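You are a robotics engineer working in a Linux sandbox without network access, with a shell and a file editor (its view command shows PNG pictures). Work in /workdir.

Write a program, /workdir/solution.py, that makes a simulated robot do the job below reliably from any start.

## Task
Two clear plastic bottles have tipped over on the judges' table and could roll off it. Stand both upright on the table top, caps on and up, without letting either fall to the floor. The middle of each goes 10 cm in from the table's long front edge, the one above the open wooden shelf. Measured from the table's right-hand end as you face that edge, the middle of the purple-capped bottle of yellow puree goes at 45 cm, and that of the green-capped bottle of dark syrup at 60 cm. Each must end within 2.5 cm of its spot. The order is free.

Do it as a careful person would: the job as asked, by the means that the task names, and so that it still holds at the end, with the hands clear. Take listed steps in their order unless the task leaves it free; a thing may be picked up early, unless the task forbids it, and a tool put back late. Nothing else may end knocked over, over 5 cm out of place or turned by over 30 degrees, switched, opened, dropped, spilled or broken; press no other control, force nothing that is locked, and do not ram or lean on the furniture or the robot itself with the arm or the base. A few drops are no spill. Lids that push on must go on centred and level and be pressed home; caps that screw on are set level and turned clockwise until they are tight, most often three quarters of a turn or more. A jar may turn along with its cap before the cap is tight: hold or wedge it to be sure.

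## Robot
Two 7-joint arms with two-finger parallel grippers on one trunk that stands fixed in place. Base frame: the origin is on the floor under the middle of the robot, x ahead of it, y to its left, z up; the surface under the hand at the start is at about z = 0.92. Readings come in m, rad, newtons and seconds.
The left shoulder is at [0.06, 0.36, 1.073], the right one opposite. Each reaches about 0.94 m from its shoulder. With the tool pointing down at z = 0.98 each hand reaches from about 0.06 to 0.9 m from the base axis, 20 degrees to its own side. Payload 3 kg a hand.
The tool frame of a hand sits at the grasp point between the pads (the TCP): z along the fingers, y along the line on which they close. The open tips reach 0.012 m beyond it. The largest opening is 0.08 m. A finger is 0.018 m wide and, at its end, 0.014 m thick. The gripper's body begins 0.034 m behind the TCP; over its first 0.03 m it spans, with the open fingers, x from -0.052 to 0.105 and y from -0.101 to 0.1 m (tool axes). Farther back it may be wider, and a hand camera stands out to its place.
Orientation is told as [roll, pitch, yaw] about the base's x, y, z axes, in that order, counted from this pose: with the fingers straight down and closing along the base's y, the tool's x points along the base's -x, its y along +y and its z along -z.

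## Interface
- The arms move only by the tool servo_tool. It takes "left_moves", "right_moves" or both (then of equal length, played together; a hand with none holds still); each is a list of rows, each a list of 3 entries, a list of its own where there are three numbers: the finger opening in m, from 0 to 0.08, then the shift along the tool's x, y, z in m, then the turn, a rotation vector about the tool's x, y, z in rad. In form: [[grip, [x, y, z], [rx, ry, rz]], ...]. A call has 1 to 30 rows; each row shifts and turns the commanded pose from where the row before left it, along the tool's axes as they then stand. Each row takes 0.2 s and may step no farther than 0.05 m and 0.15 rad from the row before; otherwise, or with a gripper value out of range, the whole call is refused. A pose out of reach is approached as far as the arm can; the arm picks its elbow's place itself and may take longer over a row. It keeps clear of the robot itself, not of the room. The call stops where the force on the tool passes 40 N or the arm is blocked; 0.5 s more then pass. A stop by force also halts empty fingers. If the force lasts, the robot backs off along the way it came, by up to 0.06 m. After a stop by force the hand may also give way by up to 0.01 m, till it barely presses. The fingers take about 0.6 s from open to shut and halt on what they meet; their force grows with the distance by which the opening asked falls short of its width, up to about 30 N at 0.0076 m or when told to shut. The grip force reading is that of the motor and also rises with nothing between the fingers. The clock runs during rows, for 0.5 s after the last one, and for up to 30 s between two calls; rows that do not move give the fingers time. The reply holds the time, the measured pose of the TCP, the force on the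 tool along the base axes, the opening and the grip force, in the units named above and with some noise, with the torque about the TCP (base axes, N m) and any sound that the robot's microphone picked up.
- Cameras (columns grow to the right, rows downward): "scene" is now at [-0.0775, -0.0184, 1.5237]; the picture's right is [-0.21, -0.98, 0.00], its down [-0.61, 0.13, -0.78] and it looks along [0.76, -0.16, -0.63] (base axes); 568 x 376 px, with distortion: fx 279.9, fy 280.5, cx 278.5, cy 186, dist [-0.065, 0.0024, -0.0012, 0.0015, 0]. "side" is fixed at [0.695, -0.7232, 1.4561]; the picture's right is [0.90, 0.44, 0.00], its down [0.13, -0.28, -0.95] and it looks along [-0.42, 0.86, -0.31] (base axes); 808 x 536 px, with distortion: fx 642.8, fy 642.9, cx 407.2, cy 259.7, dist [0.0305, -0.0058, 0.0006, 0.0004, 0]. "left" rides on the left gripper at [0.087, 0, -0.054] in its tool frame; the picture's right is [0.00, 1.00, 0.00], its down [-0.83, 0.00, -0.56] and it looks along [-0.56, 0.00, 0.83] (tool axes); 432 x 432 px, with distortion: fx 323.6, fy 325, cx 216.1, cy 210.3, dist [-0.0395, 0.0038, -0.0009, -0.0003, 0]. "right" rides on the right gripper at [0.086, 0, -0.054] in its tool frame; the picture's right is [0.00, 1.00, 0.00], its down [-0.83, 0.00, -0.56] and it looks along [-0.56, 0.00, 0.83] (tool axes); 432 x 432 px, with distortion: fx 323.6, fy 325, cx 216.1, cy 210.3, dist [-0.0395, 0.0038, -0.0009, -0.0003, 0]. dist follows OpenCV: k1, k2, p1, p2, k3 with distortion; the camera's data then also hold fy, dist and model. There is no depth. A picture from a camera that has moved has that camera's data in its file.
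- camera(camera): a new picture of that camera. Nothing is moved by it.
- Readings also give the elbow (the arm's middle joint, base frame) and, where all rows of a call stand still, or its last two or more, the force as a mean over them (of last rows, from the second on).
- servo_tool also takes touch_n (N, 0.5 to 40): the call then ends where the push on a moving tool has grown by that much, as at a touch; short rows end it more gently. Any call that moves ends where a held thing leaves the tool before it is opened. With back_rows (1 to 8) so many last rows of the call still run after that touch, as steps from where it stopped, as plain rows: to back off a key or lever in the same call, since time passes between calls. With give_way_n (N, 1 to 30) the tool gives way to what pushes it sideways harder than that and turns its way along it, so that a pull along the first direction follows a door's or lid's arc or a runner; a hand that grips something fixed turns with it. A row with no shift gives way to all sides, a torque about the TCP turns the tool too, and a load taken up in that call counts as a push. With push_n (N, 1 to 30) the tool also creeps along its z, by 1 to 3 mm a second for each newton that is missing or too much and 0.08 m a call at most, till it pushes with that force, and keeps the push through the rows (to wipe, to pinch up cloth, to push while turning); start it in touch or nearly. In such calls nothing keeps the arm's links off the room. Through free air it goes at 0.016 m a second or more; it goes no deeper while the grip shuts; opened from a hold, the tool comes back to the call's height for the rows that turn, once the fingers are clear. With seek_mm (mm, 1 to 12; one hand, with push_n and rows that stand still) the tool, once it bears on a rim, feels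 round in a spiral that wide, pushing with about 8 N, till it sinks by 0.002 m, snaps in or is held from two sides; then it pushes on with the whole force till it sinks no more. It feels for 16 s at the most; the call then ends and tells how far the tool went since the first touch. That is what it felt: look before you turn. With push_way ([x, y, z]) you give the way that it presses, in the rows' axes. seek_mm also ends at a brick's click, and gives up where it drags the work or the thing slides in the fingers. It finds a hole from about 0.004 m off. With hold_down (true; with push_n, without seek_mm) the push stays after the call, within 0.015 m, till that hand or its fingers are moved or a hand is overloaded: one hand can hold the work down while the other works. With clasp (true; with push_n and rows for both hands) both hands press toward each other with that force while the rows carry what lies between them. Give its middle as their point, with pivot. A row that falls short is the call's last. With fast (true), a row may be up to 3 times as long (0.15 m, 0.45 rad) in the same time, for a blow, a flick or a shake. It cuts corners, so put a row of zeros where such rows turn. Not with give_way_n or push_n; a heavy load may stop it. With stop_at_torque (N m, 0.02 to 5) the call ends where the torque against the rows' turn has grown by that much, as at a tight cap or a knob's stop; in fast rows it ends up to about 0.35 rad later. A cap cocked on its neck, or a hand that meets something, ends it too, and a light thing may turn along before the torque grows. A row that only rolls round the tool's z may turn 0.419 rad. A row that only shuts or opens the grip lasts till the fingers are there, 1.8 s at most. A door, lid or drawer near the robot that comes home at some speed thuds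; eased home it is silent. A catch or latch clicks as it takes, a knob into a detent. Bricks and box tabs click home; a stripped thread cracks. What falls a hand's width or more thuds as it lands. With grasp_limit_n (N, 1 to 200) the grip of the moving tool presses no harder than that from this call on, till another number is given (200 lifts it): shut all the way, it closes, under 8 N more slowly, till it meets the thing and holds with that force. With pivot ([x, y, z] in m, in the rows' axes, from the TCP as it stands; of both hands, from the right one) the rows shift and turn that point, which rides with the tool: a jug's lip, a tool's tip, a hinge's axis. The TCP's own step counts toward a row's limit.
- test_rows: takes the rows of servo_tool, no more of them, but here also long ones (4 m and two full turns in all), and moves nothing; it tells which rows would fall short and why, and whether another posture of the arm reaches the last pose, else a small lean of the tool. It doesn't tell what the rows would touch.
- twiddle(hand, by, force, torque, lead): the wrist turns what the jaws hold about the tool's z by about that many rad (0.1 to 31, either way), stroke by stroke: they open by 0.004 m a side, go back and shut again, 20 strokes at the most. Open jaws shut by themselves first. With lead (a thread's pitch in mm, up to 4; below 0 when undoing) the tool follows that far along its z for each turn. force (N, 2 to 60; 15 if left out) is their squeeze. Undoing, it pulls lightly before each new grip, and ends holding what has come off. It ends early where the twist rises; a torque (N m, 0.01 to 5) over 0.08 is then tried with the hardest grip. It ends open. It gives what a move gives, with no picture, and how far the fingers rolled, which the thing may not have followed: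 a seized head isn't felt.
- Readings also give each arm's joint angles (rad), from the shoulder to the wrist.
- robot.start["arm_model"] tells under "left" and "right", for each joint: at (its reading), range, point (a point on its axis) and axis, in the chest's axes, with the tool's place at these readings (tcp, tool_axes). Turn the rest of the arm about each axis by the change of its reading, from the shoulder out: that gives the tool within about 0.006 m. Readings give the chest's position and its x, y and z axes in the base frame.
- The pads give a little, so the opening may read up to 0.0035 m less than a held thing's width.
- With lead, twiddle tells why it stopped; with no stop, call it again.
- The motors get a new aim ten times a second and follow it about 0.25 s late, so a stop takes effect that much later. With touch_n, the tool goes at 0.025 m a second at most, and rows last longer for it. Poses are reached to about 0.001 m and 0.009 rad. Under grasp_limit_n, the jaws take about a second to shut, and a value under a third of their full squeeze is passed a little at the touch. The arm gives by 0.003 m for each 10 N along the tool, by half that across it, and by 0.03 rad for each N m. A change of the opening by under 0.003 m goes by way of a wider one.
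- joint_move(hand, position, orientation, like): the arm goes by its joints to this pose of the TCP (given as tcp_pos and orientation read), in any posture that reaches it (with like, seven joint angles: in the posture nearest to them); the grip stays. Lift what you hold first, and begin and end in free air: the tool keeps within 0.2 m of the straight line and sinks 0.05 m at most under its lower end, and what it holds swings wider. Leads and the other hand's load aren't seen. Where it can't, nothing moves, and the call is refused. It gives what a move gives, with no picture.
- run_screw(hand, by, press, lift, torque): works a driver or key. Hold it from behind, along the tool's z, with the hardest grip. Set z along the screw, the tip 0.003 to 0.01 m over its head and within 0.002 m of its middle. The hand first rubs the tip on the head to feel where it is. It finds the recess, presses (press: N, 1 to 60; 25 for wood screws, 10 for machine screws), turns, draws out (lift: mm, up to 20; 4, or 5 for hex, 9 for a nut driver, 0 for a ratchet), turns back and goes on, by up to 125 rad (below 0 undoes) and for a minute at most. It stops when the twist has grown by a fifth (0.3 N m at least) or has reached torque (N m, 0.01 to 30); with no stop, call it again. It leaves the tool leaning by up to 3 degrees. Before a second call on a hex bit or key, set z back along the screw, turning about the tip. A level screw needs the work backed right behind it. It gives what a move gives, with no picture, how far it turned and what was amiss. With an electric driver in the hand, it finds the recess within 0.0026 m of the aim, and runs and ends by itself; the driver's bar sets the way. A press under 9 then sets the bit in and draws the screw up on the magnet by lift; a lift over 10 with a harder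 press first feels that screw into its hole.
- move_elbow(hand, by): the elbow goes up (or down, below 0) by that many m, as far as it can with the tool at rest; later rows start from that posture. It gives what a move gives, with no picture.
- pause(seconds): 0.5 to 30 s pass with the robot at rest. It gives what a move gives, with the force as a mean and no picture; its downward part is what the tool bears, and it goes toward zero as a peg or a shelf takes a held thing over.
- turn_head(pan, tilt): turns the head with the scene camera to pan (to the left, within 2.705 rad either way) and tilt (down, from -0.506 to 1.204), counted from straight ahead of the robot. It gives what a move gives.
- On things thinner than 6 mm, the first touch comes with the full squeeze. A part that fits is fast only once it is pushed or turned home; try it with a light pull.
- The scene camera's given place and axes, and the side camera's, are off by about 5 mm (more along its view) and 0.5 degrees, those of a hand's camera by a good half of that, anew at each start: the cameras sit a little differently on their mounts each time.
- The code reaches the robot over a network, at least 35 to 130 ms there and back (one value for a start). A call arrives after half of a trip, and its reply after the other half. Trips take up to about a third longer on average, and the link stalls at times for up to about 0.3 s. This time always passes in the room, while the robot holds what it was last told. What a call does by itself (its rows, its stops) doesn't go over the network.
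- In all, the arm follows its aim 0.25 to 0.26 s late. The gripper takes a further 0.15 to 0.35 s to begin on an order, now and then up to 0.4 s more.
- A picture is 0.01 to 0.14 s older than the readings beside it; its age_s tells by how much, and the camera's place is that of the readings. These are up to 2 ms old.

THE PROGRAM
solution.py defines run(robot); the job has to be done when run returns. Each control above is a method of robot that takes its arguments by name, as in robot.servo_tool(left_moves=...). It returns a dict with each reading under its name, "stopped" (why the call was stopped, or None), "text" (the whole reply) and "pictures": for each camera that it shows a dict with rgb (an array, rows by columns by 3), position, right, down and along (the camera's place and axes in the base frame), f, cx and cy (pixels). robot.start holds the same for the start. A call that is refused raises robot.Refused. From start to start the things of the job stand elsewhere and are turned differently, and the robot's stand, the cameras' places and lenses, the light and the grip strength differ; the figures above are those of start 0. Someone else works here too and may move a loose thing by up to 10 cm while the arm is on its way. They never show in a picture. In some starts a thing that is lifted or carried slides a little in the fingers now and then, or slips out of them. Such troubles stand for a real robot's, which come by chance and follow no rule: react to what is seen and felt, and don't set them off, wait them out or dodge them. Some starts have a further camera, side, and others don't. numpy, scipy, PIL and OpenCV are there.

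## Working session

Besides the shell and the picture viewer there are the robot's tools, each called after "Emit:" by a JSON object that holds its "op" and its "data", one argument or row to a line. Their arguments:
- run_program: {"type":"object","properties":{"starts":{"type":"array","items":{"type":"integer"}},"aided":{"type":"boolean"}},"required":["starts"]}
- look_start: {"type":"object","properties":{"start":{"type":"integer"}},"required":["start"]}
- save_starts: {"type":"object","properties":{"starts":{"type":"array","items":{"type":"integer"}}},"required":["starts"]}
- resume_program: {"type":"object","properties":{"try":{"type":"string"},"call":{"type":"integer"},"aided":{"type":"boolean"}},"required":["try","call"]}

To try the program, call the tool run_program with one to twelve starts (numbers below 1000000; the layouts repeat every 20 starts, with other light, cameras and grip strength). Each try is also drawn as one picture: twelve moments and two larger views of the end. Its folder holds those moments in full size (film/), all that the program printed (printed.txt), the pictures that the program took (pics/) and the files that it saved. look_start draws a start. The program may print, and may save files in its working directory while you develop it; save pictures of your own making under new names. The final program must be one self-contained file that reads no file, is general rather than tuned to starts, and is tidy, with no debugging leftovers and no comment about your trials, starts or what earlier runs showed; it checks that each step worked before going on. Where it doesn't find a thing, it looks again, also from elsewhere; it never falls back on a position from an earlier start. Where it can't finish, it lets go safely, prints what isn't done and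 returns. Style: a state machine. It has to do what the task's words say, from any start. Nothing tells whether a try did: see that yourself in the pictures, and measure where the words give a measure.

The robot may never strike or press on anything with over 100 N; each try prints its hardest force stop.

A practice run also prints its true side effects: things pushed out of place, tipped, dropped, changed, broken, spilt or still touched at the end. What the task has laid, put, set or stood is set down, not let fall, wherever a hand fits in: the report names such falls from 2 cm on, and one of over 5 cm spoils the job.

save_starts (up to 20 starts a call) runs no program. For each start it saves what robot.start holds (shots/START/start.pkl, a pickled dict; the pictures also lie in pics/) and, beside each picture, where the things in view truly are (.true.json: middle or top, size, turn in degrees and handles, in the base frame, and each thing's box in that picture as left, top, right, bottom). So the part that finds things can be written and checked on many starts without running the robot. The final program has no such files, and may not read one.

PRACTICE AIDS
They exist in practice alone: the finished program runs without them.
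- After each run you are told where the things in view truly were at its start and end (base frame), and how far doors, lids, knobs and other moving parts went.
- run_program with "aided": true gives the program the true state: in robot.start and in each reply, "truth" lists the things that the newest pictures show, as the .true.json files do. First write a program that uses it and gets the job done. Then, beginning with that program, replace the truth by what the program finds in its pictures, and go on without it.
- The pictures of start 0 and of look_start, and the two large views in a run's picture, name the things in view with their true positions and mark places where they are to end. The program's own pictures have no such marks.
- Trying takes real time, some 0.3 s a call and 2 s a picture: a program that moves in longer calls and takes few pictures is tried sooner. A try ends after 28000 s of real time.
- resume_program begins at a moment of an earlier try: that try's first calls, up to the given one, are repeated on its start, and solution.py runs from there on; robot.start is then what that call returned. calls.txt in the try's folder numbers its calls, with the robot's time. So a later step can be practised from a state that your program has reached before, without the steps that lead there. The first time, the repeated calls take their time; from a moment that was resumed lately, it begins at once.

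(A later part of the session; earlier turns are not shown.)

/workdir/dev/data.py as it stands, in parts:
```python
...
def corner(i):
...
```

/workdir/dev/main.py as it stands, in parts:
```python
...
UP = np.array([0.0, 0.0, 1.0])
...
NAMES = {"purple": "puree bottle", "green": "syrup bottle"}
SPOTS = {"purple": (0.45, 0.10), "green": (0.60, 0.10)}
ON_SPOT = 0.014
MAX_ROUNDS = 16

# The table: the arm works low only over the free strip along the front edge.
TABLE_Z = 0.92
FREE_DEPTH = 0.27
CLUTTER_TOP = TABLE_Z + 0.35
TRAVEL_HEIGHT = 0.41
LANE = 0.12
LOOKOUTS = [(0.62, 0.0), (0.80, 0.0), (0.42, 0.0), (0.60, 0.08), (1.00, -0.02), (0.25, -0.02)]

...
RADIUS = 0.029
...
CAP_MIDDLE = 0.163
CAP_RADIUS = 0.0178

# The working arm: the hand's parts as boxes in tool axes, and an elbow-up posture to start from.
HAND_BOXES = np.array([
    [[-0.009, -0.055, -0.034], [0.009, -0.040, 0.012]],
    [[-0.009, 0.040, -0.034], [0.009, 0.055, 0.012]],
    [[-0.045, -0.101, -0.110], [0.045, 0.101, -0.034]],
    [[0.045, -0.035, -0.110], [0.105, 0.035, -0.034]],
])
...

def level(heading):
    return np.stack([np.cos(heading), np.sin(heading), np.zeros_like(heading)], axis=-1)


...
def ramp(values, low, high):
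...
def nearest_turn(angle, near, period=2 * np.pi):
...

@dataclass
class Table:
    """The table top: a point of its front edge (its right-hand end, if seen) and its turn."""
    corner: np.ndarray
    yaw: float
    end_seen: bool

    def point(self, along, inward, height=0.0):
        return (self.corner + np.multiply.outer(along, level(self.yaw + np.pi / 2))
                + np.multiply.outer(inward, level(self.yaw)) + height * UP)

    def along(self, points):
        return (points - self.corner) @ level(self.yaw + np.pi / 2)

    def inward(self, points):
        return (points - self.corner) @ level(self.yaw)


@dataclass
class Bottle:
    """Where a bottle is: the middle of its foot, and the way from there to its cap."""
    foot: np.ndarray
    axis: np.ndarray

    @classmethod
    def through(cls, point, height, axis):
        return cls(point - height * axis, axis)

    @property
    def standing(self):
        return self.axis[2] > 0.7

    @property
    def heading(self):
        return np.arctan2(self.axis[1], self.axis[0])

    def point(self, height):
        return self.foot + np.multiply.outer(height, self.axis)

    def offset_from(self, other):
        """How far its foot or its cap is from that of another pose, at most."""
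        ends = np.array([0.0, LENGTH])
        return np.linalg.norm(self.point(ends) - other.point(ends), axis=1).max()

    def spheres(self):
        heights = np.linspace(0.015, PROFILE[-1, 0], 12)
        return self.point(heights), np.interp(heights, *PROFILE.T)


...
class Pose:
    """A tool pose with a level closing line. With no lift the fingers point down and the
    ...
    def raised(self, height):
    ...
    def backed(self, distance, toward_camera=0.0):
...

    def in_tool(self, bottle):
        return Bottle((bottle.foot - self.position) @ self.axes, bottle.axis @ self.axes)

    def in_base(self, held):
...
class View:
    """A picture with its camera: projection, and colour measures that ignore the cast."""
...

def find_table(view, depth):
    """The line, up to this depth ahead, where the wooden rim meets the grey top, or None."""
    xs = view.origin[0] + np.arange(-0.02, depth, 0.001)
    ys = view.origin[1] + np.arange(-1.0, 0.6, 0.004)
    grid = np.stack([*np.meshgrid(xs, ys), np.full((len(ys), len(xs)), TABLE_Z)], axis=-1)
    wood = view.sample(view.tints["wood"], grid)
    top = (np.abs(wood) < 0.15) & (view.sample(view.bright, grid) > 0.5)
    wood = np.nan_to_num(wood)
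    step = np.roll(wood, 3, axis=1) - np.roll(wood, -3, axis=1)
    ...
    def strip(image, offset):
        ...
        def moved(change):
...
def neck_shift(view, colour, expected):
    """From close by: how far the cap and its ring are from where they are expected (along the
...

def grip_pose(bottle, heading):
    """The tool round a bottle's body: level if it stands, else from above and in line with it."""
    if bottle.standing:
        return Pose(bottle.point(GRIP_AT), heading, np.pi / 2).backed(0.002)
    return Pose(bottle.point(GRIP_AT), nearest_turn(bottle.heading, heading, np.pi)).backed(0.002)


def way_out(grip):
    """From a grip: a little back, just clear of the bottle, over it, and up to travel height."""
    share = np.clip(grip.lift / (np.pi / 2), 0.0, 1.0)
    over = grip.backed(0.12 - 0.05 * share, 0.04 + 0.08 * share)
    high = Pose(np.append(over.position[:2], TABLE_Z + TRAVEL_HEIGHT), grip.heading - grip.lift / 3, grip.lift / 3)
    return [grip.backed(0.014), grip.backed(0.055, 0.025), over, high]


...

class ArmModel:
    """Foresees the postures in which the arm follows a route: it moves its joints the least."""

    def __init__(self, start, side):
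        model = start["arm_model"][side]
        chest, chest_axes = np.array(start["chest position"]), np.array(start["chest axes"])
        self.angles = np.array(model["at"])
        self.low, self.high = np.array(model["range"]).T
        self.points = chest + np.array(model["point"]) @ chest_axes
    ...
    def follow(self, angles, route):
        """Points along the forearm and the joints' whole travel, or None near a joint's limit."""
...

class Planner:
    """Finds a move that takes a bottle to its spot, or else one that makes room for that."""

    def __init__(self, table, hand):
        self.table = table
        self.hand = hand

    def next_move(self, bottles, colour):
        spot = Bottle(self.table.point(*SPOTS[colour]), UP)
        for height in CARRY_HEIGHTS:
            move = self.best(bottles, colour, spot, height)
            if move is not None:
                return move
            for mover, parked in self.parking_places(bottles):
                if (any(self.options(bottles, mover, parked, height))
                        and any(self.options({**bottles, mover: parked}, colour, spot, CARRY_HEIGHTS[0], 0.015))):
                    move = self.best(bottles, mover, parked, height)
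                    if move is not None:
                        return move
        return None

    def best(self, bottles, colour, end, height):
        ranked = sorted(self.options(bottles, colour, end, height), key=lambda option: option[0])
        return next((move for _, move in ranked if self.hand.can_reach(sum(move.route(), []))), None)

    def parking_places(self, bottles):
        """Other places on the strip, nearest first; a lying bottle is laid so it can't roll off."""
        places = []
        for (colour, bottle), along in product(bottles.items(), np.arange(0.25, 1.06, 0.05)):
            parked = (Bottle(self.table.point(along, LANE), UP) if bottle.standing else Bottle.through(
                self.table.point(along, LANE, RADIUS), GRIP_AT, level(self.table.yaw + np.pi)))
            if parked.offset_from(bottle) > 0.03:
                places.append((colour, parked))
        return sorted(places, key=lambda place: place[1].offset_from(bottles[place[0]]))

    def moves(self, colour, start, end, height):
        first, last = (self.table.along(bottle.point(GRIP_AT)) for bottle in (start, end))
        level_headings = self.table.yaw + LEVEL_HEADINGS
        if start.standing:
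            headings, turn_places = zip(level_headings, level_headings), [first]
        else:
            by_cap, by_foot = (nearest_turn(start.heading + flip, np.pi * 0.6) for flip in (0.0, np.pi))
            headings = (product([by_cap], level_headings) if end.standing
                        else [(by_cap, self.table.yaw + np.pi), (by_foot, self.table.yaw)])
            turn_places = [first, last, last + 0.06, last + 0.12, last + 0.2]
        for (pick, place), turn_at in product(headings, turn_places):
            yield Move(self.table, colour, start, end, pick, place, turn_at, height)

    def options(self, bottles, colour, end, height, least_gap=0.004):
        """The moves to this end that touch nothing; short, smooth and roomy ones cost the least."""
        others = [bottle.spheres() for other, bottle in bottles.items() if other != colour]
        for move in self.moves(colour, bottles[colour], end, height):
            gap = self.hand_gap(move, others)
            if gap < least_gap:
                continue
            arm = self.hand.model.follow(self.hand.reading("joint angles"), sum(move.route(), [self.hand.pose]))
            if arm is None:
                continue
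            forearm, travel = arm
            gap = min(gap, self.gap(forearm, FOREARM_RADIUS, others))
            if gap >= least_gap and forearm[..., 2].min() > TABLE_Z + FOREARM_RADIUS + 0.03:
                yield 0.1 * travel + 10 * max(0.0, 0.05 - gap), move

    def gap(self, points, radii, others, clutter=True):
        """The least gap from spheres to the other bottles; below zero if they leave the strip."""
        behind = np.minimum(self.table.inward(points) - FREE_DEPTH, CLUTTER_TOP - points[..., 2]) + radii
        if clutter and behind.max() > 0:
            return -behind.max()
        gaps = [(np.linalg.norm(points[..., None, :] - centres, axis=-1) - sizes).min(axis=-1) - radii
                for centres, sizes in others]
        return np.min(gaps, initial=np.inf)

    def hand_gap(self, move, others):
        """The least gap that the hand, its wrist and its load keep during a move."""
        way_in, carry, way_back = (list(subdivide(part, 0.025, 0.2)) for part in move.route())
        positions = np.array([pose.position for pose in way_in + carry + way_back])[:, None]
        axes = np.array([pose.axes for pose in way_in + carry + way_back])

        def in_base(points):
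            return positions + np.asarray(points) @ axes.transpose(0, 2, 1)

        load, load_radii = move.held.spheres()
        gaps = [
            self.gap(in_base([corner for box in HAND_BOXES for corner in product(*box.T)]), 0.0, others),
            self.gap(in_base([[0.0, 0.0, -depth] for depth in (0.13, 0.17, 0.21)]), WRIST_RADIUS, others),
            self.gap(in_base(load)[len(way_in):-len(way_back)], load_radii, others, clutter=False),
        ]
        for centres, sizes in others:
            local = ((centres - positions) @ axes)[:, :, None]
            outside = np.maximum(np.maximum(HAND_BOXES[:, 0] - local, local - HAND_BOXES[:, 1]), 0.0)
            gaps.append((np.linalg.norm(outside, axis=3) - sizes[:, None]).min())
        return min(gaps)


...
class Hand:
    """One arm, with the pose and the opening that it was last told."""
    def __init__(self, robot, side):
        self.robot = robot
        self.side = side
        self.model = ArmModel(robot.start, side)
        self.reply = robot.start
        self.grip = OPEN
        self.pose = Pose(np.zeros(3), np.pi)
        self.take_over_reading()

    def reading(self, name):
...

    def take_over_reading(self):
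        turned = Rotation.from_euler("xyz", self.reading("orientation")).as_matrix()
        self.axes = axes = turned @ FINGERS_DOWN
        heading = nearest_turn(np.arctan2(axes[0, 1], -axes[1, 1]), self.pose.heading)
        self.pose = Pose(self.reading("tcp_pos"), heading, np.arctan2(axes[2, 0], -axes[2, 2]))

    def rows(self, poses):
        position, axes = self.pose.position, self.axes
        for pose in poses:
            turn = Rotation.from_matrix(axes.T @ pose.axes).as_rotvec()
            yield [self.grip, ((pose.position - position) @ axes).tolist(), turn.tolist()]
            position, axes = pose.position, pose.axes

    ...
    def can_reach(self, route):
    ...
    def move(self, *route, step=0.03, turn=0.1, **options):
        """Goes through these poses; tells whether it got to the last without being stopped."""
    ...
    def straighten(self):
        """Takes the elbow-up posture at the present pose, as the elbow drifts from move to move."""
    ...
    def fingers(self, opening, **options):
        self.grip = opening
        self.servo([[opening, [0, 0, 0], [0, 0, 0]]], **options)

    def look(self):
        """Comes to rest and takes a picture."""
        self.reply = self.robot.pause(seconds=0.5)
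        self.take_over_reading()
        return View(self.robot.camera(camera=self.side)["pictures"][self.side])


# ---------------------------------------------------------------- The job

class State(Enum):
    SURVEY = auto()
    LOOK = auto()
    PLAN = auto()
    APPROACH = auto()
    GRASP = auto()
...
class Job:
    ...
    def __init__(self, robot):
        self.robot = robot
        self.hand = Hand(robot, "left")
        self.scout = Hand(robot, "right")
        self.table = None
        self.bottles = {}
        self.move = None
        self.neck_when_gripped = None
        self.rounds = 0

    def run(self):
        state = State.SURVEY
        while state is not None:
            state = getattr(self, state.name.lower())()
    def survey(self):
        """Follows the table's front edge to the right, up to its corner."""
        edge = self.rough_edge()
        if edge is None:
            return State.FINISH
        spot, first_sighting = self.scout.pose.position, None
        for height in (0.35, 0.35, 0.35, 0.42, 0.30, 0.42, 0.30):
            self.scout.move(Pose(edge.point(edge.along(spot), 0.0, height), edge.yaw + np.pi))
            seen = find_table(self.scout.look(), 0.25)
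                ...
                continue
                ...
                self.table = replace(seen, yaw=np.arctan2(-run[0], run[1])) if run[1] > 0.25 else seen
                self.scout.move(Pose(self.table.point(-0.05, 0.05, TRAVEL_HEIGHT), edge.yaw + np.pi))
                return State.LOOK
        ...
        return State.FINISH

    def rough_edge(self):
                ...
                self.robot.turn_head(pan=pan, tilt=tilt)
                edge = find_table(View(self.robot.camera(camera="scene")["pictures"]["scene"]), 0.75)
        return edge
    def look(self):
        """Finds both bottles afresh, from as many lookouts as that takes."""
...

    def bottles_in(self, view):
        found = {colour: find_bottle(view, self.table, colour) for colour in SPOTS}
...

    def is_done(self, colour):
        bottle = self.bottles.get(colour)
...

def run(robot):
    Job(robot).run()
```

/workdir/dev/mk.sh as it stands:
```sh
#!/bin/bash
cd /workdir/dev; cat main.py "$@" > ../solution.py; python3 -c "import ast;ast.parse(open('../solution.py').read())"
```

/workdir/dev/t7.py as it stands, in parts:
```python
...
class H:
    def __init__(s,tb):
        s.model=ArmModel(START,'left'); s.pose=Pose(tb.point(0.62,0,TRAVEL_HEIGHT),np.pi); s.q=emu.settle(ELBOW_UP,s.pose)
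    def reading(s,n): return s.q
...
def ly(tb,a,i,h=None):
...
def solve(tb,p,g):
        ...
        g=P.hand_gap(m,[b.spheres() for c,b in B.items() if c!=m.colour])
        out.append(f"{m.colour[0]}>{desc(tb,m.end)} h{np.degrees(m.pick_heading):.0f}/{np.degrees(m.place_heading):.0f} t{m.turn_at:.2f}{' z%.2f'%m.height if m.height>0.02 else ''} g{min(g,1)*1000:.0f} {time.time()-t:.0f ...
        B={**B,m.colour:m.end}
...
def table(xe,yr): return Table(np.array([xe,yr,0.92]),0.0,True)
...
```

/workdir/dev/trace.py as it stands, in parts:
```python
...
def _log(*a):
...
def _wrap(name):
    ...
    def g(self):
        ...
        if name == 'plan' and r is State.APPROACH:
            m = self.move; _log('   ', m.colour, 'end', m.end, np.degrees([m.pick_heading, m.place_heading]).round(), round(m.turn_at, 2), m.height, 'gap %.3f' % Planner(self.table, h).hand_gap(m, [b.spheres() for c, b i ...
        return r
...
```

```bash
cd /workdir/dev; python3 - <<'E'
s=open('main.py').read()
s=s.replace('TRAVEL_HEIGHT = 0.41','TRAVEL_HEIGHT = 0.28')
a=s.index('LOOKOUTS = '); b=s.index('\n',a)
s=s[:a]+'''
# Where the hand looks from: along, inward, height and turn. The first is its home.
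LOOKOUTS = [(0.62, 0.0, 0.41, 0.0), (0.80, 0.0, 0.41, 0.0), (0.55, 0.0, 0.33, -0.7),
            (0.68, 0.08, 0.38, 0.0), (0.92, -0.02, 0.41, 0.5)]'''+s[b:]
s=s.replace("self.table.point(-0.05, 0.05, TRAVEL_HEIGHT)","self.table.point(-0.05, 0.05, 0.40)")
a=s.index('    def look(self):\n        """Finds both'); b=s.index('    def bottles_in')
s=s[:a]+'''    def look(self):
        """Finds both bottles afresh, from as many lookouts as that takes, and ends at home."""
        lookouts = [Pose(self.table.point(*place), self.table.yaw + np.pi + turn) for *place, turn in LOOKOUTS]
        self.bottles = {}
        for lookout in lookouts:
            self.hand.move(lookout)
            self.bottles.update(self.bottles_in(self.hand.look()))
            if len(self.bottles) == len(SPOTS):
                break
        self.hand.move(lookouts[0])
        self.hand.straighten()
        return State.PLAN

'''+s[b:]
open('main.py','w').write(s)
E
sed -i 's/tb.point(0.62,0,TRAVEL_HEIGHT)/tb.point(0.62,0,0.41)/' t7.py
export OMP_NUM_THREADS=1; python3 t7.py n > o1.txt & python3 t7.py x > o2.txt; wait; cat o1.txt o2.txt | sed "s/'//g"; ./mk.sh trace.py
```

```text
0.205 -0.7 [(0.65,0.16,180)(0.80,0.19,185), p>(0.45,0.10,U) h180/262 t0.51 g20 1s, g>(0.60,0.10,U) h185/262 t0.80 g92 1s] True
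0.205 -0.65 [(0.65,0.16,180)(0.80,0.19,185), p>(0.45,0.10,U) h180/262 t0.51 g20 0s, g>(0.60,0.10,U) h185/262 t0.80 g92 1s] True
0.205 -0.6 [(0.65,0.16,180)(0.80,0.19,185), p>(0.45,0.10,U) h180/262 t0.45 g24 0s, g>(0.60,0.10,U) h185/262 t0.80 g92 1s] True
0.255 -0.7 [(0.65,0.16,180)(0.80,0.19,185), p>(0.45,0.10,U) h180/262 t0.51 g20 0s, g>(0.60,0.10,U) h185/262 t0.80 g92 1s] True
0.255 -0.65 [(0.65,0.16,180)(0.80,0.19,185), p>(0.45,0.10,U) h180/262 t0.51 g20 0s, g>(0.60,0.10,U) h185/262 t0.80 g92 1s] True
0.255 -0.6 [(0.65,0.16,180)(0.80,0.19,185), p>(0.45,0.10,U) h180/262 t0.45 g24 0s, g>(0.60,0.10,U) h185/262 t0.80 g92 1s] True
0.305 -0.7 [(0.65,0.16,180)(0.80,0.19,185), p>(0.45,0.10,U) h180/262 t0.51 g20 0s, g>(0.60,0.10,U) h185/262 t0.80 g92 1s] True
0.305 -0.65 [(0.65,0.16,180)(0.80,0.19,185), p>(0.45,0.10,U) h180/262 t0.51 g20 0s, g>(0.60,0.10,U) h185/262 t0.80 g92 1s] True
0.305 -0.6 [(0.65,0.16,180)(0.80,0.19,185), p>(0.45,0.10,U) h180/262 t0.45 g24 0s, g>(0.60,0.10,U) h185/262 t0.80 g92 1s] True
[(0.65,0.16,180)(0.75,0.15,185), p>(0.45,0.10,U) h180/280 t0.45 g7 0s, g>(0.60,0.10,U) h185/262 t0.75 g92 1s] True
[(0.50,0.13,270)(0.80,0.19,185), p>(0.50,0.11,180) h90/0 t0.50 g151 1s, p>(0.45,0.10,U) h180/262 t0.50 g28 1s, g>(0.60,0.10,U) h185/262 t0.80 g92 1s] True
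[(0.50,0.13,U)(0.80,0.19,185), p>(0.45,0.10,U) h280/280 t0.50 g11 0s, g>(0.60,0.10,U) h185/262 t0.80 g92 1s] True
[(0.50,0.13,U)(0.60,0.10,U), g>(0.90,0.12,U) h270/270 t0.60 g46 1s, p>(0.45,0.10,U) h270/270 t0.50 g52 0s, g>(0.60,0.10,U) h270/270 t0.90 g92 0s] True
[(0.40,0.13,220)(0.60,0.10,U), g>(0.85,0.12,U) h270/270 t0.60 g118 2s, p>(0.45,0.10,U) h220/270 t0.51 g51 1s, g>(0.60,0.10,U) h270/270 t0.85 g92 0s] True
[(0.80,0.15,180)(0.60,0.15,180), g>(0.35,0.11,180) h180/180 t0.55 g76 2s, p>(0.45,0.10,U) h180/262 t0.80 g42 1s, p>(0.95,0.12,U) h270/270 t0.45 g42 2s, p>(0.45,0.10,U) h270/270 t0.95 g42 0s, p>(0.95,0.12,U) h270/270 t0.45 g42 2s, p>(0.45,0.10,U) h270/270 t0.95 g42 0s] False
```

Emit:
{"op": "run_program", "data": {
  "starts": [32,40,27,31,25,26]
}}

```text
start 32: the program ran to its end; ended at 147 s after 96 calls; force stops 0; side effects: none; picture: runs/011_start32/film.png
truly, at the start (base frame, m): puree bottle middle [0.367, 0.053, 0.949], turned -90.0 degrees; table front edge top [0.335, 0.38, 0.92], turned -90.0 degrees; syrup bottle middle [0.391, 0.197, 0.949], turned -85.0 degrees; wide-knob glass cloche middle [0.591, 0.334, 1.126], turned -90.0 degrees; round-knob glass cloche middle [0.618, -0.196, 1.05], turned -90.0 degrees; diffuser cover middle [0.567, 0.309, 1.055], turned -90.0 degrees; diffuser cover middle [0.565, 0.139, 1.055], turned -90.0 degrees; mist diffuser middle [0.567, 0.309, 1.034], turned -90.0 degrees; aroma glass middle [0.564, 0.391, 1.044], turned -90.0 degrees; mist diffuser middle [0.565, 0.139, 1.034], turned -90.0 degrees
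truly, at the end (base frame, m): puree bottle middle [0.302, -0.152, 1.004], turned -82.0 degrees; table front edge top [0.335, 0.38, 0.92], turned -90.0 degrees; syrup bottle middle [0.301, 0.001, 1.004], turned -22.0 degrees; lid middle [0.301, 0.001, 1.083], turned -22.0 degrees; lid middle [0.302, -0.152, 1.083], turned -82.0 degrees
truly, parts that move: second mist switch turns from 0 (shut) to 50 (open) degrees: 50 at the start, 50 to 50 on the way, 50 at the end; first mist switch turns from 0 (shut) to 50 (open) degrees: 50 at the start, 50 to 50 on the way, 50 at the end
Done: the puree bottle stands 1 mm from its spot.
Done: the syrup bottle stands 1 mm from its spot.

start 40: the program ran to its end; ended at 145 s after 96 calls; force stops 0; side effects: none; picture: runs/011_start40/film.png
truly, at the start (base frame, m): puree bottle middle [0.467, 0.004, 0.949], turned -90.0 degrees; table front edge top [0.435, 0.33, 0.92], turned -90.0 degrees; syrup bottle middle [0.491, 0.146, 0.949], turned -85.0 degrees; wide-knob glass cloche middle [0.691, 0.284, 1.126], turned -90.0 degrees; diffuser cover middle [0.665, 0.089, 1.055], turned -90.0 degrees
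truly, at the end (base frame, m): puree bottle middle [0.406, -0.199, 1.004], turned -82.0 degrees; table front edge top [0.435, 0.33, 0.92], turned -90.0 degrees; syrup bottle middle [0.403, -0.049, 1.004], turned -23.0 degrees; lid middle [0.403, -0.049, 1.083], turned -23.0 degrees; lid middle [0.406, -0.199, 1.083], turned -82.0 degrees
truly, parts that move: second mist switch turns from 0 (shut) to 50 (open) degrees: 50 at the start, 50 to 50 on the way, 50 at the end; first mist switch turns from 0 (shut) to 50 (open) degrees: 50 at the start, 50 to 50 on the way, 50 at the end
Done: the puree bottle stands 2 mm from its spot.
Done: the syrup bottle stands 5 mm from its spot.

start 27: the program ran to its end; ended at 147 s after 96 calls; force stops 0; side effects: none; picture: runs/011_start27/film.png
truly, at the start (base frame, m): puree bottle middle [0.367, 0.004, 0.949], turned -90.0 degrees; table front edge top [0.335, 0.33, 0.92], turned -90.0 degrees; syrup bottle middle [0.391, 0.146, 0.949], turned -85.0 degrees; round-knob glass cloche middle [0.618, -0.246, 1.05], turned -90.0 degrees; diffuser cover middle [0.565, 0.089, 1.055], turned -90.0 degrees
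truly, at the end (base frame, m): puree bottle middle [0.3, -0.203, 1.004], turned -81.0 degrees; table front edge top [0.335, 0.33, 0.92], turned -90.0 degrees; syrup bottle middle [0.3, -0.054, 1.004], turned -23.0 degrees; lid middle [0.3, -0.054, 1.083], turned -23.0 degrees; lid middle [0.3, -0.203, 1.083], turned -81.0 degrees; black photo camera middle [0.386, -0.518, 0.976], turned -165.0 degrees
truly, parts that move: second mist switch turns from 0 (shut) to 50 (open) degrees: 50 at the start, 50 to 50 on the way, 50 at the end; first mist switch turns from 0 (shut) to 50 (open) degrees: 50 at the start, 50 to 50 on the way, 50 at the end
Done: the puree bottle stands 1 mm from its spot.
Done: the syrup bottle stands 3 mm from its spot.

start 31: the program ran to its end; ended at 148 s after 96 calls; force stops 0; side effects: none; picture: runs/011_start31/film.png
truly, at the start (base frame, m): puree bottle middle [0.467, 0.053, 0.949], turned -90.0 degrees; table front edge top [0.435, 0.38, 0.92], turned -90.0 degrees; syrup bottle middle [0.491, 0.197, 0.949], turned -85.0 degrees; round-knob glass cloche middle [0.718, -0.196, 1.05], turned -90.0 degrees; diffuser cover middle [0.665, 0.139, 1.055], turned -90.0 degrees; lid middle [0.388, 0.053, 0.949], turned -90.0 degrees
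truly, at the end (base frame, m): puree bottle middle [0.401, -0.153, 1.004], turned -83.0 degrees; table front edge top [0.435, 0.38, 0.92], turned -90.0 degrees; syrup bottle middle [0.402, -0.002, 1.004], turned -22.0 degrees; lid middle [0.402, -0.002, 1.083], turned -22.0 degrees; lid middle [0.401, -0.153, 1.083], turned -83.0 degrees
truly, parts that move: second mist switch turns from 0 (shut) to 50 (open) degrees: 50 at the start, 50 to 50 on the way, 50 at the end; first mist switch turns from 0 (shut) to 50 (open) degrees: 50 at the start, 50 to 50 on the way, 50 at the end
Done: the puree bottle stands 5 mm from its spot.
Done: the syrup bottle stands 4 mm from its spot.

start 25: the program ran to its end; ended at 153 s after 96 calls; force stops 0; side effects: none; picture: runs/011_start25/film.png
truly, at the start (base frame, m): puree bottle middle [0.417, 0.054, 0.949], turned -90.0 degrees; table front edge top [0.385, 0.38, 0.92], turned -90.0 degrees; syrup bottle middle [0.441, 0.196, 0.949], turned -85.0 degrees; wide-knob glass cloche middle [0.641, 0.334, 1.126], turned -90.0 degrees; round-knob glass cloche middle [0.668, -0.196, 1.05], turned -90.0 degrees; diffuser cover middle [0.615, 0.139, 1.055], turned -90.0 degrees; diffuser cover middle [0.617, 0.309, 1.055], turned -90.0 degrees; mist diffuser middle [0.615, 0.139, 1.034], turned -90.0 degrees; mist diffuser middle [0.617, 0.309, 1.034], turned -90.0 degrees; aroma glass middle [0.614, 0.391, 1.044], turned -90.0 degrees; second mist switch middle [0.537, 0.13, 0.97], turned to 50.0 degrees (shut 0.0, open 50.0)
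truly, at the end (base frame, m): puree bottle middle [0.357, -0.152, 1.004], turned -83.0 degrees; table front edge top [0.385, 0.38, 0.92], turned -90.0 degrees; syrup bottle middle [0.357, 0.0, 1.004], turned -23.0 degrees; lid middle [0.357, 0.0, 1.083], turned -23.0 degrees; lid middle [0.357, -0.152, 1.083], turned -83.0 degrees; black photo camera middle [0.517, -0.468, 0.976], turned -165.0 degrees
truly, parts that move: second mist switch turns from 0 (shut) to 50 (open) degrees: 50 at the start, 50 to 50 on the way, 50 at the end; first mist switch turns from 0 (shut) to 50 (open) degrees: 50 at the start, 50 to 50 on the way, 50 at the end
Done: the puree bottle stands 6 mm from its spot.
Done: the syrup bottle stands 5 mm from its spot.

start 26: the program ran to its end; ended at 150 s after 96 calls; force stops 0; side effects: none; picture: runs/011_start26/film.png
truly, at the start (base frame, m): puree bottle middle [0.467, 0.004, 0.949], turned -90.0 degrees; table front edge top [0.435, 0.33, 0.92], turned -90.0 degrees; syrup bottle middle [0.491, 0.146, 0.949], turned -85.0 degrees; wide-knob glass cloche middle [0.691, 0.284, 1.126], turned -90.0 degrees; diffuser cover middle [0.665, 0.089, 1.055], turned -90.0 degrees; diffuser cover middle [0.667, 0.259, 1.055], turned -90.0 degrees; mist diffuser middle [0.665, 0.089, 1.034], turned -90.0 degrees; second mist switch middle [0.587, 0.08, 0.97], turned to 50.0 degrees (shut 0.0, open 50.0); lid middle [0.412, 0.14, 0.949], turned -85.0 degrees; mist diffuser middle [0.667, 0.259, 1.034], turned -90.0 degrees; aroma glass middle [0.664, 0.341, 1.044], turned -90.0 degrees; first mist switch middle [0.587, 0.28, 0.97], turned to 50.0 degrees (shut 0.0, open 50.0); lid middle [0.388, 0.003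, 0.949], turned -90.0 degrees
truly, at the end (base frame, m): puree bottle middle [0.404, -0.201, 1.004], turned -83.0 degrees; table front edge top [0.435, 0.33, 0.92], turned -90.0 degrees; syrup bottle middle [0.404, -0.05, 1.004], turned -23.0 degrees; lid middle [0.404, -0.05, 1.083], turned -23.0 degrees; lid middle [0.404, -0.201, 1.083], turned -83.0 degrees
truly, parts that move: second mist switch turns from 0 (shut) to 50 (open) degrees: 50 at the start, 50 to 50 on the way, 50 at the end; first mist switch turns from 0 (shut) to 50 (open) degrees: 50 at the start, 50 to 50 on the way, 50 at the end
Done: the puree bottle stands 5 mm from its spot.
Done: the syrup bottle stands 3 mm from its spot.
```

```bash
cd /workdir/dev; python3 - <<'E'
s=open('main.py').read()
def rep(a,b,new):
    global s
    i=s.index(a); j=s.index(b,i); s=s[:i]+new+s[j:]
rep('ON_SPOT = ','\n# The table:','''GOOD_MISS, FAIR_MISS = 0.012, 0.019
MAX_ROUNDS = 16
''')
rep('# The working arm:','\n\ndef level(','''# The working arm: palm and camera as boxes in tool axes, and an elbow-up posture to start from.
PALM_BOXES = [[[-0.045, -0.101, -0.110], [0.045, 0.101, -0.034]],
              [[0.045, -0.035, -0.110], [0.105, 0.035, -0.034]]]
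FINGER_THICKNESS = 0.015
WRIST_RADIUS = 0.05
FOREARM_RADIUS = 0.065
ELBOW_UP = [0.65, -0.25, 0.45, 1.65, 0.1, 1.72, 1.1]
LEVEL_HEADINGS = np.radians([270.0, 262.0, 254.0, 280.0])
OPEN = 0.08
WAIST = 0.075
CARRY_HEIGHT = 0.016
''')
rep('def grip_pose(bottle','def way_out','''@dataclass(frozen=True)
class Grip:
    """A way to hold a bottle: how far from its foot, its width there, the opening and the force."""
    height: float
    width: float
    opening: float
    force: float

    def pose(self, bottle, heading):
        """The tool round the bottle: level if it stands, else from above and in line with it."""
        if bottle.standing:
            return Pose(bottle.point(self.height), heading, np.pi / 2).backed(0.002)
        return Pose(bottle.point(self.height), nearest_turn(bottle.heading, heading, np.pi)).backed(0.002)

    def hand_boxes(self):
        sides = (self.opening / 2, -self.opening / 2 - FINGER_THICKNESS)
        fingers = [[[-0.009, y, -0.034], [0.009, y + FINGER_THICKNESS, 0.012]] for y in sides]
        return np.array(fingers + PALM_BOXES)


# The body is held lightly, so that it comes off the pads. The cap serves to draw a lying bottle
# out of a place where the hand doesn't fit round its body.
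BY_BODY = Grip(WAIST, 2 * RADIUS, OPEN, 14.0)
BY_CAP = Grip(CAP_MIDDLE, 2 * CAP_RADIUS, 0.05, 22.0)


''')
rep('@dataclass\nclass Move','class ArmModel','''@dataclass
class Move:
    """One bottle taken from start to end. A lying one is turned in the lane, at turn_at."""
    table: Table
    colour: str
    start: Bottle
    end: Bottle
    grip: Grip
    pick_heading: float
    place_heading: float
    turn_at: float

    @property
    def pick(self):
        return self.grip.pose(self.start, self.pick_heading)

    @property
    def place(self):
        return self.grip.pose(self.end, self.place_heading)

    @property
    def held(self):
        return self.pick.in_tool(self.start)

    @property
    def neck_in_view(self):
        return self.grip is BY_BODY and self.held.axis[0] > 0

    def legs(self):
        """The carry, in legs that each end with the bottle fit to be set down."""
        lifted, above = self.pick.raised(CARRY_HEIGHT), self.place.raised(CARRY_HEIGHT)
        if self.start.standing:
            return [[lifted, above]]
        waist = self.held.point(WAIST)

        def in_lane(heading, lift):
            height = WAIST * np.sin(lift) + RADIUS * np.cos(lift) + CARRY_HEIGHT
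            pose = Pose(self.table.point(self.turn_at, LANE, height), heading, lift)
            return replace(pose, position=pose.position - pose.axes @ waist)

        if self.end.standing:
            # The swing comes before most of the tilt, which keeps the wrist over the free strip.
            late_swing = np.clip(above.heading - lifted.heading, -np.pi / 3, np.pi / 3)
            turn = [in_lane(above.heading - late_swing * ramp(lift, 0.9, 0.0), lift)
                    for lift in np.linspace(0, np.pi / 2, 6)]
        else:
            turn = [in_lane(heading, 0.0) for heading in np.linspace(lifted.heading, above.heading, 6)]
        return [[lifted, in_lane(lifted.heading, 0.0)], turn, [above]]

    def route(self):
        """All of it: the way in, the carry and the way out."""
        carry = [self.pick, *sum(self.legs(), []), self.place]
        return way_out(self.pick)[::-1] + [self.pick], carry, [self.place] + way_out(self.place)


''')
rep('class Planner:','    def gap(self','''class Planner:
    """Finds a move that takes a bottle to its spot, or else one that makes room for that."""

    def __init__(self, table, hand):
        self.table = table
        self.hand = hand
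        self.blocked_picks = []

    def next_move(self, bottles, colour):
        spot = Bottle(self.table.point(*SPOTS[colour]), UP)
        move = self.best(bottles, colour, spot, BY_BODY)
        for grip, (mover, parked) in product((BY_BODY, BY_CAP), self.parking_places(bottles)):
            if move is not None:
                break
            if (any(self.options(bottles, mover, parked, grip))
                    and any(self.options({**bottles, mover: parked}, colour, spot, BY_BODY, 0.015))):
                move = self.best(bottles, mover, parked, grip)
        return move

    def best(self, bottles, colour, end, grip):
        ranked = sorted(self.options(bottles, colour, end, grip), key=lambda option: option[0])
        return next((move for _, move in ranked if self.hand.can_reach(sum(move.route(), []))), None)

    def parking_places(self, bottles):
        """Other places in the lane, nearest first; a lying bottle is laid so it can't roll off."""
        places = []
        for colour, bottle in bottles.items():
            for along in SPOTS[colour][0] + np.arange(-0.05, 0.4, 0.05):
                parked = (Bottle(self.table.point(along, LANE), UP) if bottle.standing else Bottle.through(
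                    self.table.point(along, LANE, RADIUS), WAIST, level(self.table.yaw + np.pi)))
                places.append((parked.offset_from(bottle), colour, parked))
        return [place[1:] for place in sorted(places, key=lambda place: place[0]) if place[0] > 0.03]

    def moves(self, colour, start, end, grip):
        first, last = (self.table.along(bottle.point(WAIST)) for bottle in (start, end))
        level_headings = self.table.yaw + LEVEL_HEADINGS
        capward, footward = (nearest_turn(start.heading + flip, 0.6 * np.pi) for flip in (0.0, np.pi))
        if start.standing:
            ways = [(heading, heading, first) for heading in level_headings if grip is BY_BODY]
        elif end.standing:
            ways = product([capward], level_headings, [first, last, last + 0.06, last + 0.12, last + 0.2])
        else:
            ways = [(pick, self.table.yaw + place, turn_at) for turn_at in (last, first)
                    for pick, place in ((capward, np.pi), (footward, 0.0))]
        for way in ways:
            move = Move(self.table, colour, start, end, grip, *way)
            if not any(move.pick.is_near(pose) for pose in self.blocked_picks):
                yield move

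    def options(self, bottles, colour, end, grip, least_gap=0.004):
        """The moves to this end that touch nothing; short, smooth and roomy ones cost the least."""
        others = [bottle.spheres() for other, bottle in bottles.items() if other != colour]
        for move in self.moves(colour, bottles[colour], end, grip):
            gap = self.hand_gap(move, others)
            if gap < least_gap:
                continue
            arm = self.hand.model.follow(self.hand.reading("joint angles"), sum(move.route(), [self.hand.pose]))
            if arm is None:
                continue
            forearm, travel = arm
            gap = min(gap, self.gap(forearm, FOREARM_RADIUS, others))
            if gap >= least_gap and forearm[..., 2].min() > TABLE_Z + FOREARM_RADIUS + 0.03:
                yield 0.1 * travel + 10 * max(0.0, 0.05 - gap), move

''')
s=s.replace('''        load, load_radii = move.held.spheres()
''','''        boxes = move.grip.hand_boxes()
        load, load_radii = move.held.spheres()
''').replace('for box in HAND_BOXES for','for box in boxes for').replace('HAND_BOXES[:, 0] - local, local - HAND_BOXES[:, 1]','boxes[:, 0] - local, local - boxes[:, 1]').replace('load_radii, others, clutter=False','load_radii - 0.006, others, clutter=False')
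s=s.replace('''    def in_tool(self, bottle):''','''    def is_near(self, other):
        return np.linalg.norm(self.position - other.position) < 0.01 and abs(self.heading - other.heading) < 0.1

    def in_tool(self, bottle):''')
rep('    @property\n    def holds_bottle','    def take_over_reading','''    def holds(self, width):
        return self.opening == 0.0 and abs(self.reading("opening") - width) < 0.008

''')
s=s.replace('self.grip = OPEN','self.opening = OPEN').replace('yield [self.grip, (','yield [self.opening, (').replace('        self.grip = opening\n','        self.opening = opening\n')
rep('    def look(self):\n        """Comes to rest','# ---------------------------------------------------------------- The job','''    def rest(self):
        self.reply = self.robot.pause(seconds=0.5)
        self.take_over_reading()

    def load(self):
        """The weight that the tool bears."""
        self.rest()
        return -self.reading("mean force")[2]

    def look(self):
        self.rest()
        return take_picture(self.robot, self.side)


''')
s=s.replace('''def find_table(view, depth):''','''def take_picture(robot, camera):
    return View(robot.camera(camera=camera)["pictures"][camera])


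def find_table(view, depth):''')
s=s.replace('View(self.robot.camera(camera="scene")["pictures"]["scene"])','take_picture(self.robot, "scene")')
s=s.replace('''        self.table = None
        self.bottles = {}
        self.move = None
        self.neck_when_gripped = None
        self.rounds = 0
''','''        self.table = None
        self.planner = None
        self.bottles = {}
        self.move = None
        self.neck_when_gripped = None
        self.leave_from = None
        self.rounds = 0
        self.times_stood = dict.fromkeys(SPOTS, 0)
''')
s=s.replace('''                self.scout.move(Pose(self.table.point(-0.05''','''                self.planner = Planner(self.table, self.hand)
                self.scout.move(Pose(self.table.point(-0.05''')
rep('    def is_done(self','def run(robot)','''    def miss(self, colour):
        """How far a bottle stands from its spot; endless if it lies or wasn't found."""
        bottle = self.bottles.get(colour)
        if bottle is None or not bottle.standing:
            return np.inf
        return np.linalg.norm(bottle.foot - self.table.point(*SPOTS[colour]))

    def plan(self):
        """Chooses the next move, for the first bottle that isn't on its spot and can be helped."""
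        self.rounds += 1
        for colour in SPOTS:
            allowed = GOOD_MISS if self.times_stood[colour] < 2 else FAIR_MISS
            if self.rounds <= MAX_ROUNDS and colour in self.bottles and self.miss(colour) > allowed:
                self.move = self.planner.next_move(self.bottles, colour)
                if self.move is not None:
                    return State.APPROACH
        return State.FINISH

    def trouble(self, what, state):
        print(f"{NAMES[self.move.colour]}: {what}")
        return state

    def neck(self, bottle):
        """The neck's shift from that pose, or None; no shift if this grip can't see the neck."""
        if not self.move.neck_in_view:
            return np.zeros(3)
        return neck_shift(self.hand.look(), self.move.colour, bottle)

    def other_has_moved(self, seen):
        return any(bottle.standing == self.bottles[colour].standing
                   and np.linalg.norm(bottle.point(CAP_MIDDLE) - self.bottles[colour].point(CAP_MIDDLE)) > 0.035
                   for colour, bottle in seen.items() if colour != self.move.colour and colour in self.bottles)

    def approach(self):
        """Puts the open fingers round the bottle, checking at each stage that it is still there."""
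        move, hand = self.move, self.hand
        self.leave_from = move.pick
        *_, over, high = way_out(move.pick)
        hand.opening = move.grip.opening
        if not hand.move(high, over):
            self.planner.blocked_picks.append(move.pick)
            return self.trouble("the way to it was blocked", State.WITHDRAW)
        seen = self.bottles_in(hand.look())
        if move.colour not in seen or seen[move.colour].offset_from(move.start) > 0.02 or self.other_has_moved(seen):
            return self.trouble("things are not where they were", State.WITHDRAW)
        move.start = seen[move.colour]
        self.leave_from = move.pick
        for pose in (way_out(move.pick)[1], move.pick):
            if not hand.move(pose, step=0.015, touch_n=5):
                self.planner.blocked_picks.append(move.pick)
                return self.trouble("the hand met something", State.WITHDRAW)
            shift = self.neck(move.start)
            if shift is None or abs(shift[0]) > 0.016 or abs(shift[1]) > 0.008:
                return self.trouble("it is not between the fingers", State.WITHDRAW)
        return State.GRASP

    def grasp(self):
        self.hand.fingers(0.0, grasp_limit_n=self.move.grip.force)
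        self.neck_when_gripped = self.neck(self.move.start)
        if not self.hand.holds(self.move.grip.width) or self.neck_when_gripped is None:
            return self.trouble("the grip missed", State.WITHDRAW)
        return State.CARRY

    def carry(self):
        """Carries the bottle low over the table, and checks after each leg how it sits."""
        move, hand, sag = self.move, self.hand, 0.0
        for leg in move.legs():
            arrived = hand.move(*(pose.raised(sag) for pose in leg), step=0.012, turn=0.06)
            neck = self.neck(hand.pose.in_base(move.held))
            self.leave_from = hand.pose
            if not hand.holds(move.grip.width):
                return self.trouble("it slipped out", State.WITHDRAW)
            if not arrived:
                return self.trouble("the carry was stopped", State.SET_DOWN)
            if neck is None or abs(neck[2] - self.neck_when_gripped[2]) > 0.008:
                return self.trouble("it slid in the fingers", State.SET_DOWN)
            if self.other_has_moved(self.bottles_in(take_picture(self.robot, "scene"))):
                return self.trouble("the other bottle has moved", State.SET_DOWN)
            sag = max(0.0, self.neck_when_gripped[0] - neck[0]) * np.sin(hand.pose.lift)
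        return State.SET_DOWN

    def set_down(self):
        """Lowers the bottle till the table bears its weight."""
        hand = self.hand
        carried = hand.pose.in_base(self.move.held)
        lowest = carried.foot[2] - RADIUS * np.linalg.norm(carried.axis[:2])
        bottom = hand.pose.raised(TABLE_Z - lowest - (0.018 if carried.standing else 0.008))
        for _ in range(3):
            hand.move(bottom, step=0.003, touch_n=3)
            borne = hand.load() < 1.2
            self.leave_from = hand.pose
            if not hand.holds(self.move.grip.width):
                return self.trouble("it slipped out", State.WITHDRAW)
            if borne:
                return State.RELEASE
        return self.trouble("the table wasn't felt", State.RELEASE)

    def release(self):
        """Lets go in stages. A standing bottle that follows a finger is steadied and let go again."""
        rest = self.hand.pose
        bottle = rest.in_base(self.move.held)
        if bottle.standing:
            self.times_stood[self.move.colour] += 1
            for _ in range(6):
                if self.comes_free(rest, bottle):
                    break
                self.trouble("it follows a finger", State.RELEASE)
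                self.hand.move(rest, step=0.003, touch_n=5)
                self.hand.fingers(0.0, grasp_limit_n=5)
        return State.WITHDRAW

    def comes_free(self, rest, bottle):
        before = self.neck(bottle)
        for opening, pose in ((2 * RADIUS + 0.010, rest), (OPEN, way_out(rest)[0])):
            self.hand.fingers(opening)
            self.hand.move(pose, step=0.001)
            now = self.neck(bottle)
            if before is not None and now is not None and (np.abs(now - before)[1:] > [0.0035, 0.009]).any():
                return False
        return True

    def withdraw(self):
        """Opens, backs slowly away from the bottle, and rises."""
        hand = self.hand
        hand.fingers(self.move.grip.opening)
        for pose, step in zip(way_out(self.leave_from), (0.001, 0.005, 0.02, 0.03)):
            if pose.position[2] > hand.pose.position[2] - 0.003:
                hand.move(pose, step=step)
        hand.opening = OPEN
        return State.LOOK

    def finish(self):
        if self.table is None:
            print("Not done: the table's corner wasn't found, so neither bottle was moved.")
            return None
        for colour, name in NAMES.items():
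            miss = self.miss(colour)
            if colour not in self.bottles:
                print(f"Not done: the {name} wasn't found.")
            elif miss == np.inf:
                print(f"Not done: the {name} is still lying.")
            else:
                verdict = "Done" if miss <= FAIR_MISS else "Not done"
                print(f"{verdict}: the {name} stands {1000 * miss:.0f} mm from its spot.")
        return None


''')
open('main.py','w').write(s)
s=open('trace.py').read()
s=s.replace("m.height, 'gap","m.grip.height, 'gap")
s+='''_load = Hand.load
def _load2(self):
    r = _load(self); _log('      load', r); return r
Hand.load = _load2
'''
open('trace.py','w').write(s)
s=open('t7.py').read()
s=s.replace("{' z%.2f'%m.height if m.height>0.02 else ''}","{' CAP' if m.grip is BY_CAP else ''}")
open('t7.py','w').write(s)
E
cat > t11.py <<'E'
from t7 import *
rng=np.random.default_rng(int(sys.argv[1])); fails=0;N=int(sys.argv[2]); yaw=float(sys.argv[3]); k=0; lens=[]
def ok(tb,b,o):
    c,r=b.spheres(); co,ro=o.spheres()
    if (np.linalg.norm(c[:,None]-co,axis=2)-r[:,None]-ro).min()<0.005: return False
    side=np.cross(b.axis,UP); pts=np.array([b.point(h)+s*w*side for h,w in ((0,.029),(.05,.029),(.108,.029),(.171,.018)) for s in(-1,0,1)])
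    a,i=tb.along(pts),tb.inward(pts)
    if ((a>0.605)&(i>0.272)).any() or (np.hypot(a-0.404,i-0.413)<0.1).any() or i.min()<-0.02: return False
    return True
while k<N:
    tb=table(rng.choice([0.205,0.255,0.305]),rng.choice([-0.7,-0.65,-0.6])); B=[list(p0),list(g0)]; w=rng.integers(2)
    d=rng.uniform(0.04,0.1); t=rng.uniform(0,2*np.pi); B[w][0]+=d*np.cos(t); B[w][1]+=d*np.sin(t); B[w][2]+=rng.uniform(-yaw,yaw)
    if not ok(tb,ly(tb,*B[w]),ly(tb,*B[1-w])): continue
    k+=1; out,good=solve(tb,*B); lens.append(len(out)-1)
    if not good or len(out)>3: print(tb.corner[:2],*out,good,flush=True)
    fails+=not good
print('fails',fails,'of',N,np.bincount(lens))
E
export OMP_NUM_THREADS=1; python3 t11.py 1 40 0 > o1.txt & python3 t11.py 2 40 45 > o2.txt; wait; cat o1.txt o2.txt | sed "s/'//g" | cut -c1-200
```

```text
[ 0.205 -0.65 ] (0.65,0.16,180)(0.73,0.13,185) p>(0.50,0.11,180) h180/180 t0.50 CAP g7 3s g>(0.80,0.11,180) h185/180 t0.80 g103 1s p>(0.45,0.10,U) h180/254 t0.50 g35 1s g>(0.60,0.10,U) h180/254 t0.80 
[ 0.205 -0.7  ] (0.71,0.16,180)(0.80,0.19,185) p>(0.65,0.11,180) h180/180 t0.65 CAP g17 1s p>(0.45,0.10,U) h180/254 t0.51 g23 1s g>(0.60,0.10,U) h185/254 t0.72 g98 1s True
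[ 0.255 -0.7  ] (0.65,0.16,180)(0.74,0.17,185) g>(0.80,0.11,180) h185/180 t0.80 CAP g7 1s p>(0.45,0.10,U) h180/254 t0.51 g27 1s g>(0.60,0.10,U) h180/254 t0.80 g98 2s True
[ 0.205 -0.6  ] (0.65,0.16,180)(0.81,0.09,185) p>(0.45,0.10,U) h180/254 t0.51 g40 1s g>(0.75,0.11,180) h5/0 t0.75 g167 2s g>(0.60,0.10,U) h180/254 t0.75 g98 2s True
[ 0.305 -0.6  ] (0.57,0.22,180)(0.80,0.19,185) p>(0.55,0.11,180) h180/180 t0.55 CAP g95 2s p>(0.45,0.10,U) h180/254 t0.45 g34 1s g>(0.60,0.10,U) h185/254 t0.66 g72 2s True
[ 0.255 -0.7  ] (0.72,0.15,180)(0.80,0.19,185) p>(0.65,0.11,180) h180/180 t0.65 CAP g18 1s p>(0.45,0.10,U) h180/254 t0.51 g23 1s g>(0.60,0.10,U) h185/254 t0.72 g98 2s True
[ 0.255 -0.7  ] (0.65,0.16,180)(0.72,0.15,185) g>(0.80,0.11,180) h185/180 t0.80 CAP g6 1s p>(0.45,0.10,U) h180/254 t0.51 g27 1s g>(0.60,0.10,U) h180/254 t0.80 g98 2s True
[ 0.205 -0.6  ] (0.65,0.16,180)(0.73,0.14,185) p>(0.50,0.11,180) h180/180 t0.50 CAP g7 4s g>(0.80,0.11,180) h185/180 t0.80 g106 1s p>(0.45,0.10,U) h180/254 t0.50 g35 1s g>(0.60,0.10,U) h180/254 t0.80 
[ 0.205 -0.65 ] (0.73,0.18,180)(0.80,0.19,185) NONE 1s False
[ 0.255 -0.7  ] (0.65,0.16,180)(0.73,0.18,185) g>(0.80,0.11,180) h185/180 t0.80 CAP g7 1s p>(0.45,0.10,U) h180/254 t0.51 g27 1s g>(0.60,0.10,U) h180/254 t0.80 g98 2s True
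fails 1 of 40 [ 0  1 30  7  2]
[ 0.205 -0.65 ] (0.65,0.16,180)(0.74,0.11,177) p>(0.50,0.11,180) h180/180 t0.50 CAP g7 3s p>(0.45,0.10,U) h180/280 t0.45 g5 0s g>(0.60,0.10,U) h177/254 t0.74 g98 1s True
[ 0.255 -0.6  ] (0.71,0.18,170)(0.80,0.19,185) p>(0.65,0.11,180) h170/180 t0.65 CAP g7 1s p>(0.45,0.10,U) h180/254 t0.45 g27 1s g>(0.60,0.10,U) h185/254 t0.66 g72 2s True
[ 0.305 -0.7  ] (0.65,0.16,180)(0.89,0.16,229) p>(0.45,0.10,U) h180/254 t0.51 g73 1s g>(0.85,0.11,180) h229/180 t0.85 CAP g205 1s g>(0.60,0.10,U) h180/254 t0.85 g98 2s True
[ 0.255 -0.6  ] (0.73,0.13,167)(0.80,0.19,185) p>(0.65,0.11,180) h167/180 t0.65 CAP g18 1s p>(0.45,0.10,U) h180/254 t0.45 g27 1s g>(0.60,0.10,U) h185/254 t0.66 g72 2s True
[ 0.305 -0.6  ] (0.60,0.19,159)(0.80,0.19,185) p>(0.60,0.11,180) h159/180 t0.60 CAP g41 2s p>(0.45,0.10,U) h180/254 t0.45 g34 1s g>(0.60,0.10,U) h185/254 t0.66 g72 2s True
[ 0.305 -0.6  ] (0.65,0.16,180)(0.73,0.13,198) g>(0.80,0.11,180) h198/180 t0.80 CAP g6 1s p>(0.45,0.10,U) h180/254 t0.51 g27 1s g>(0.60,0.10,U) h180/254 t0.80 g98 1s True
fails 0 of 40 [ 0  0 34  6]
```

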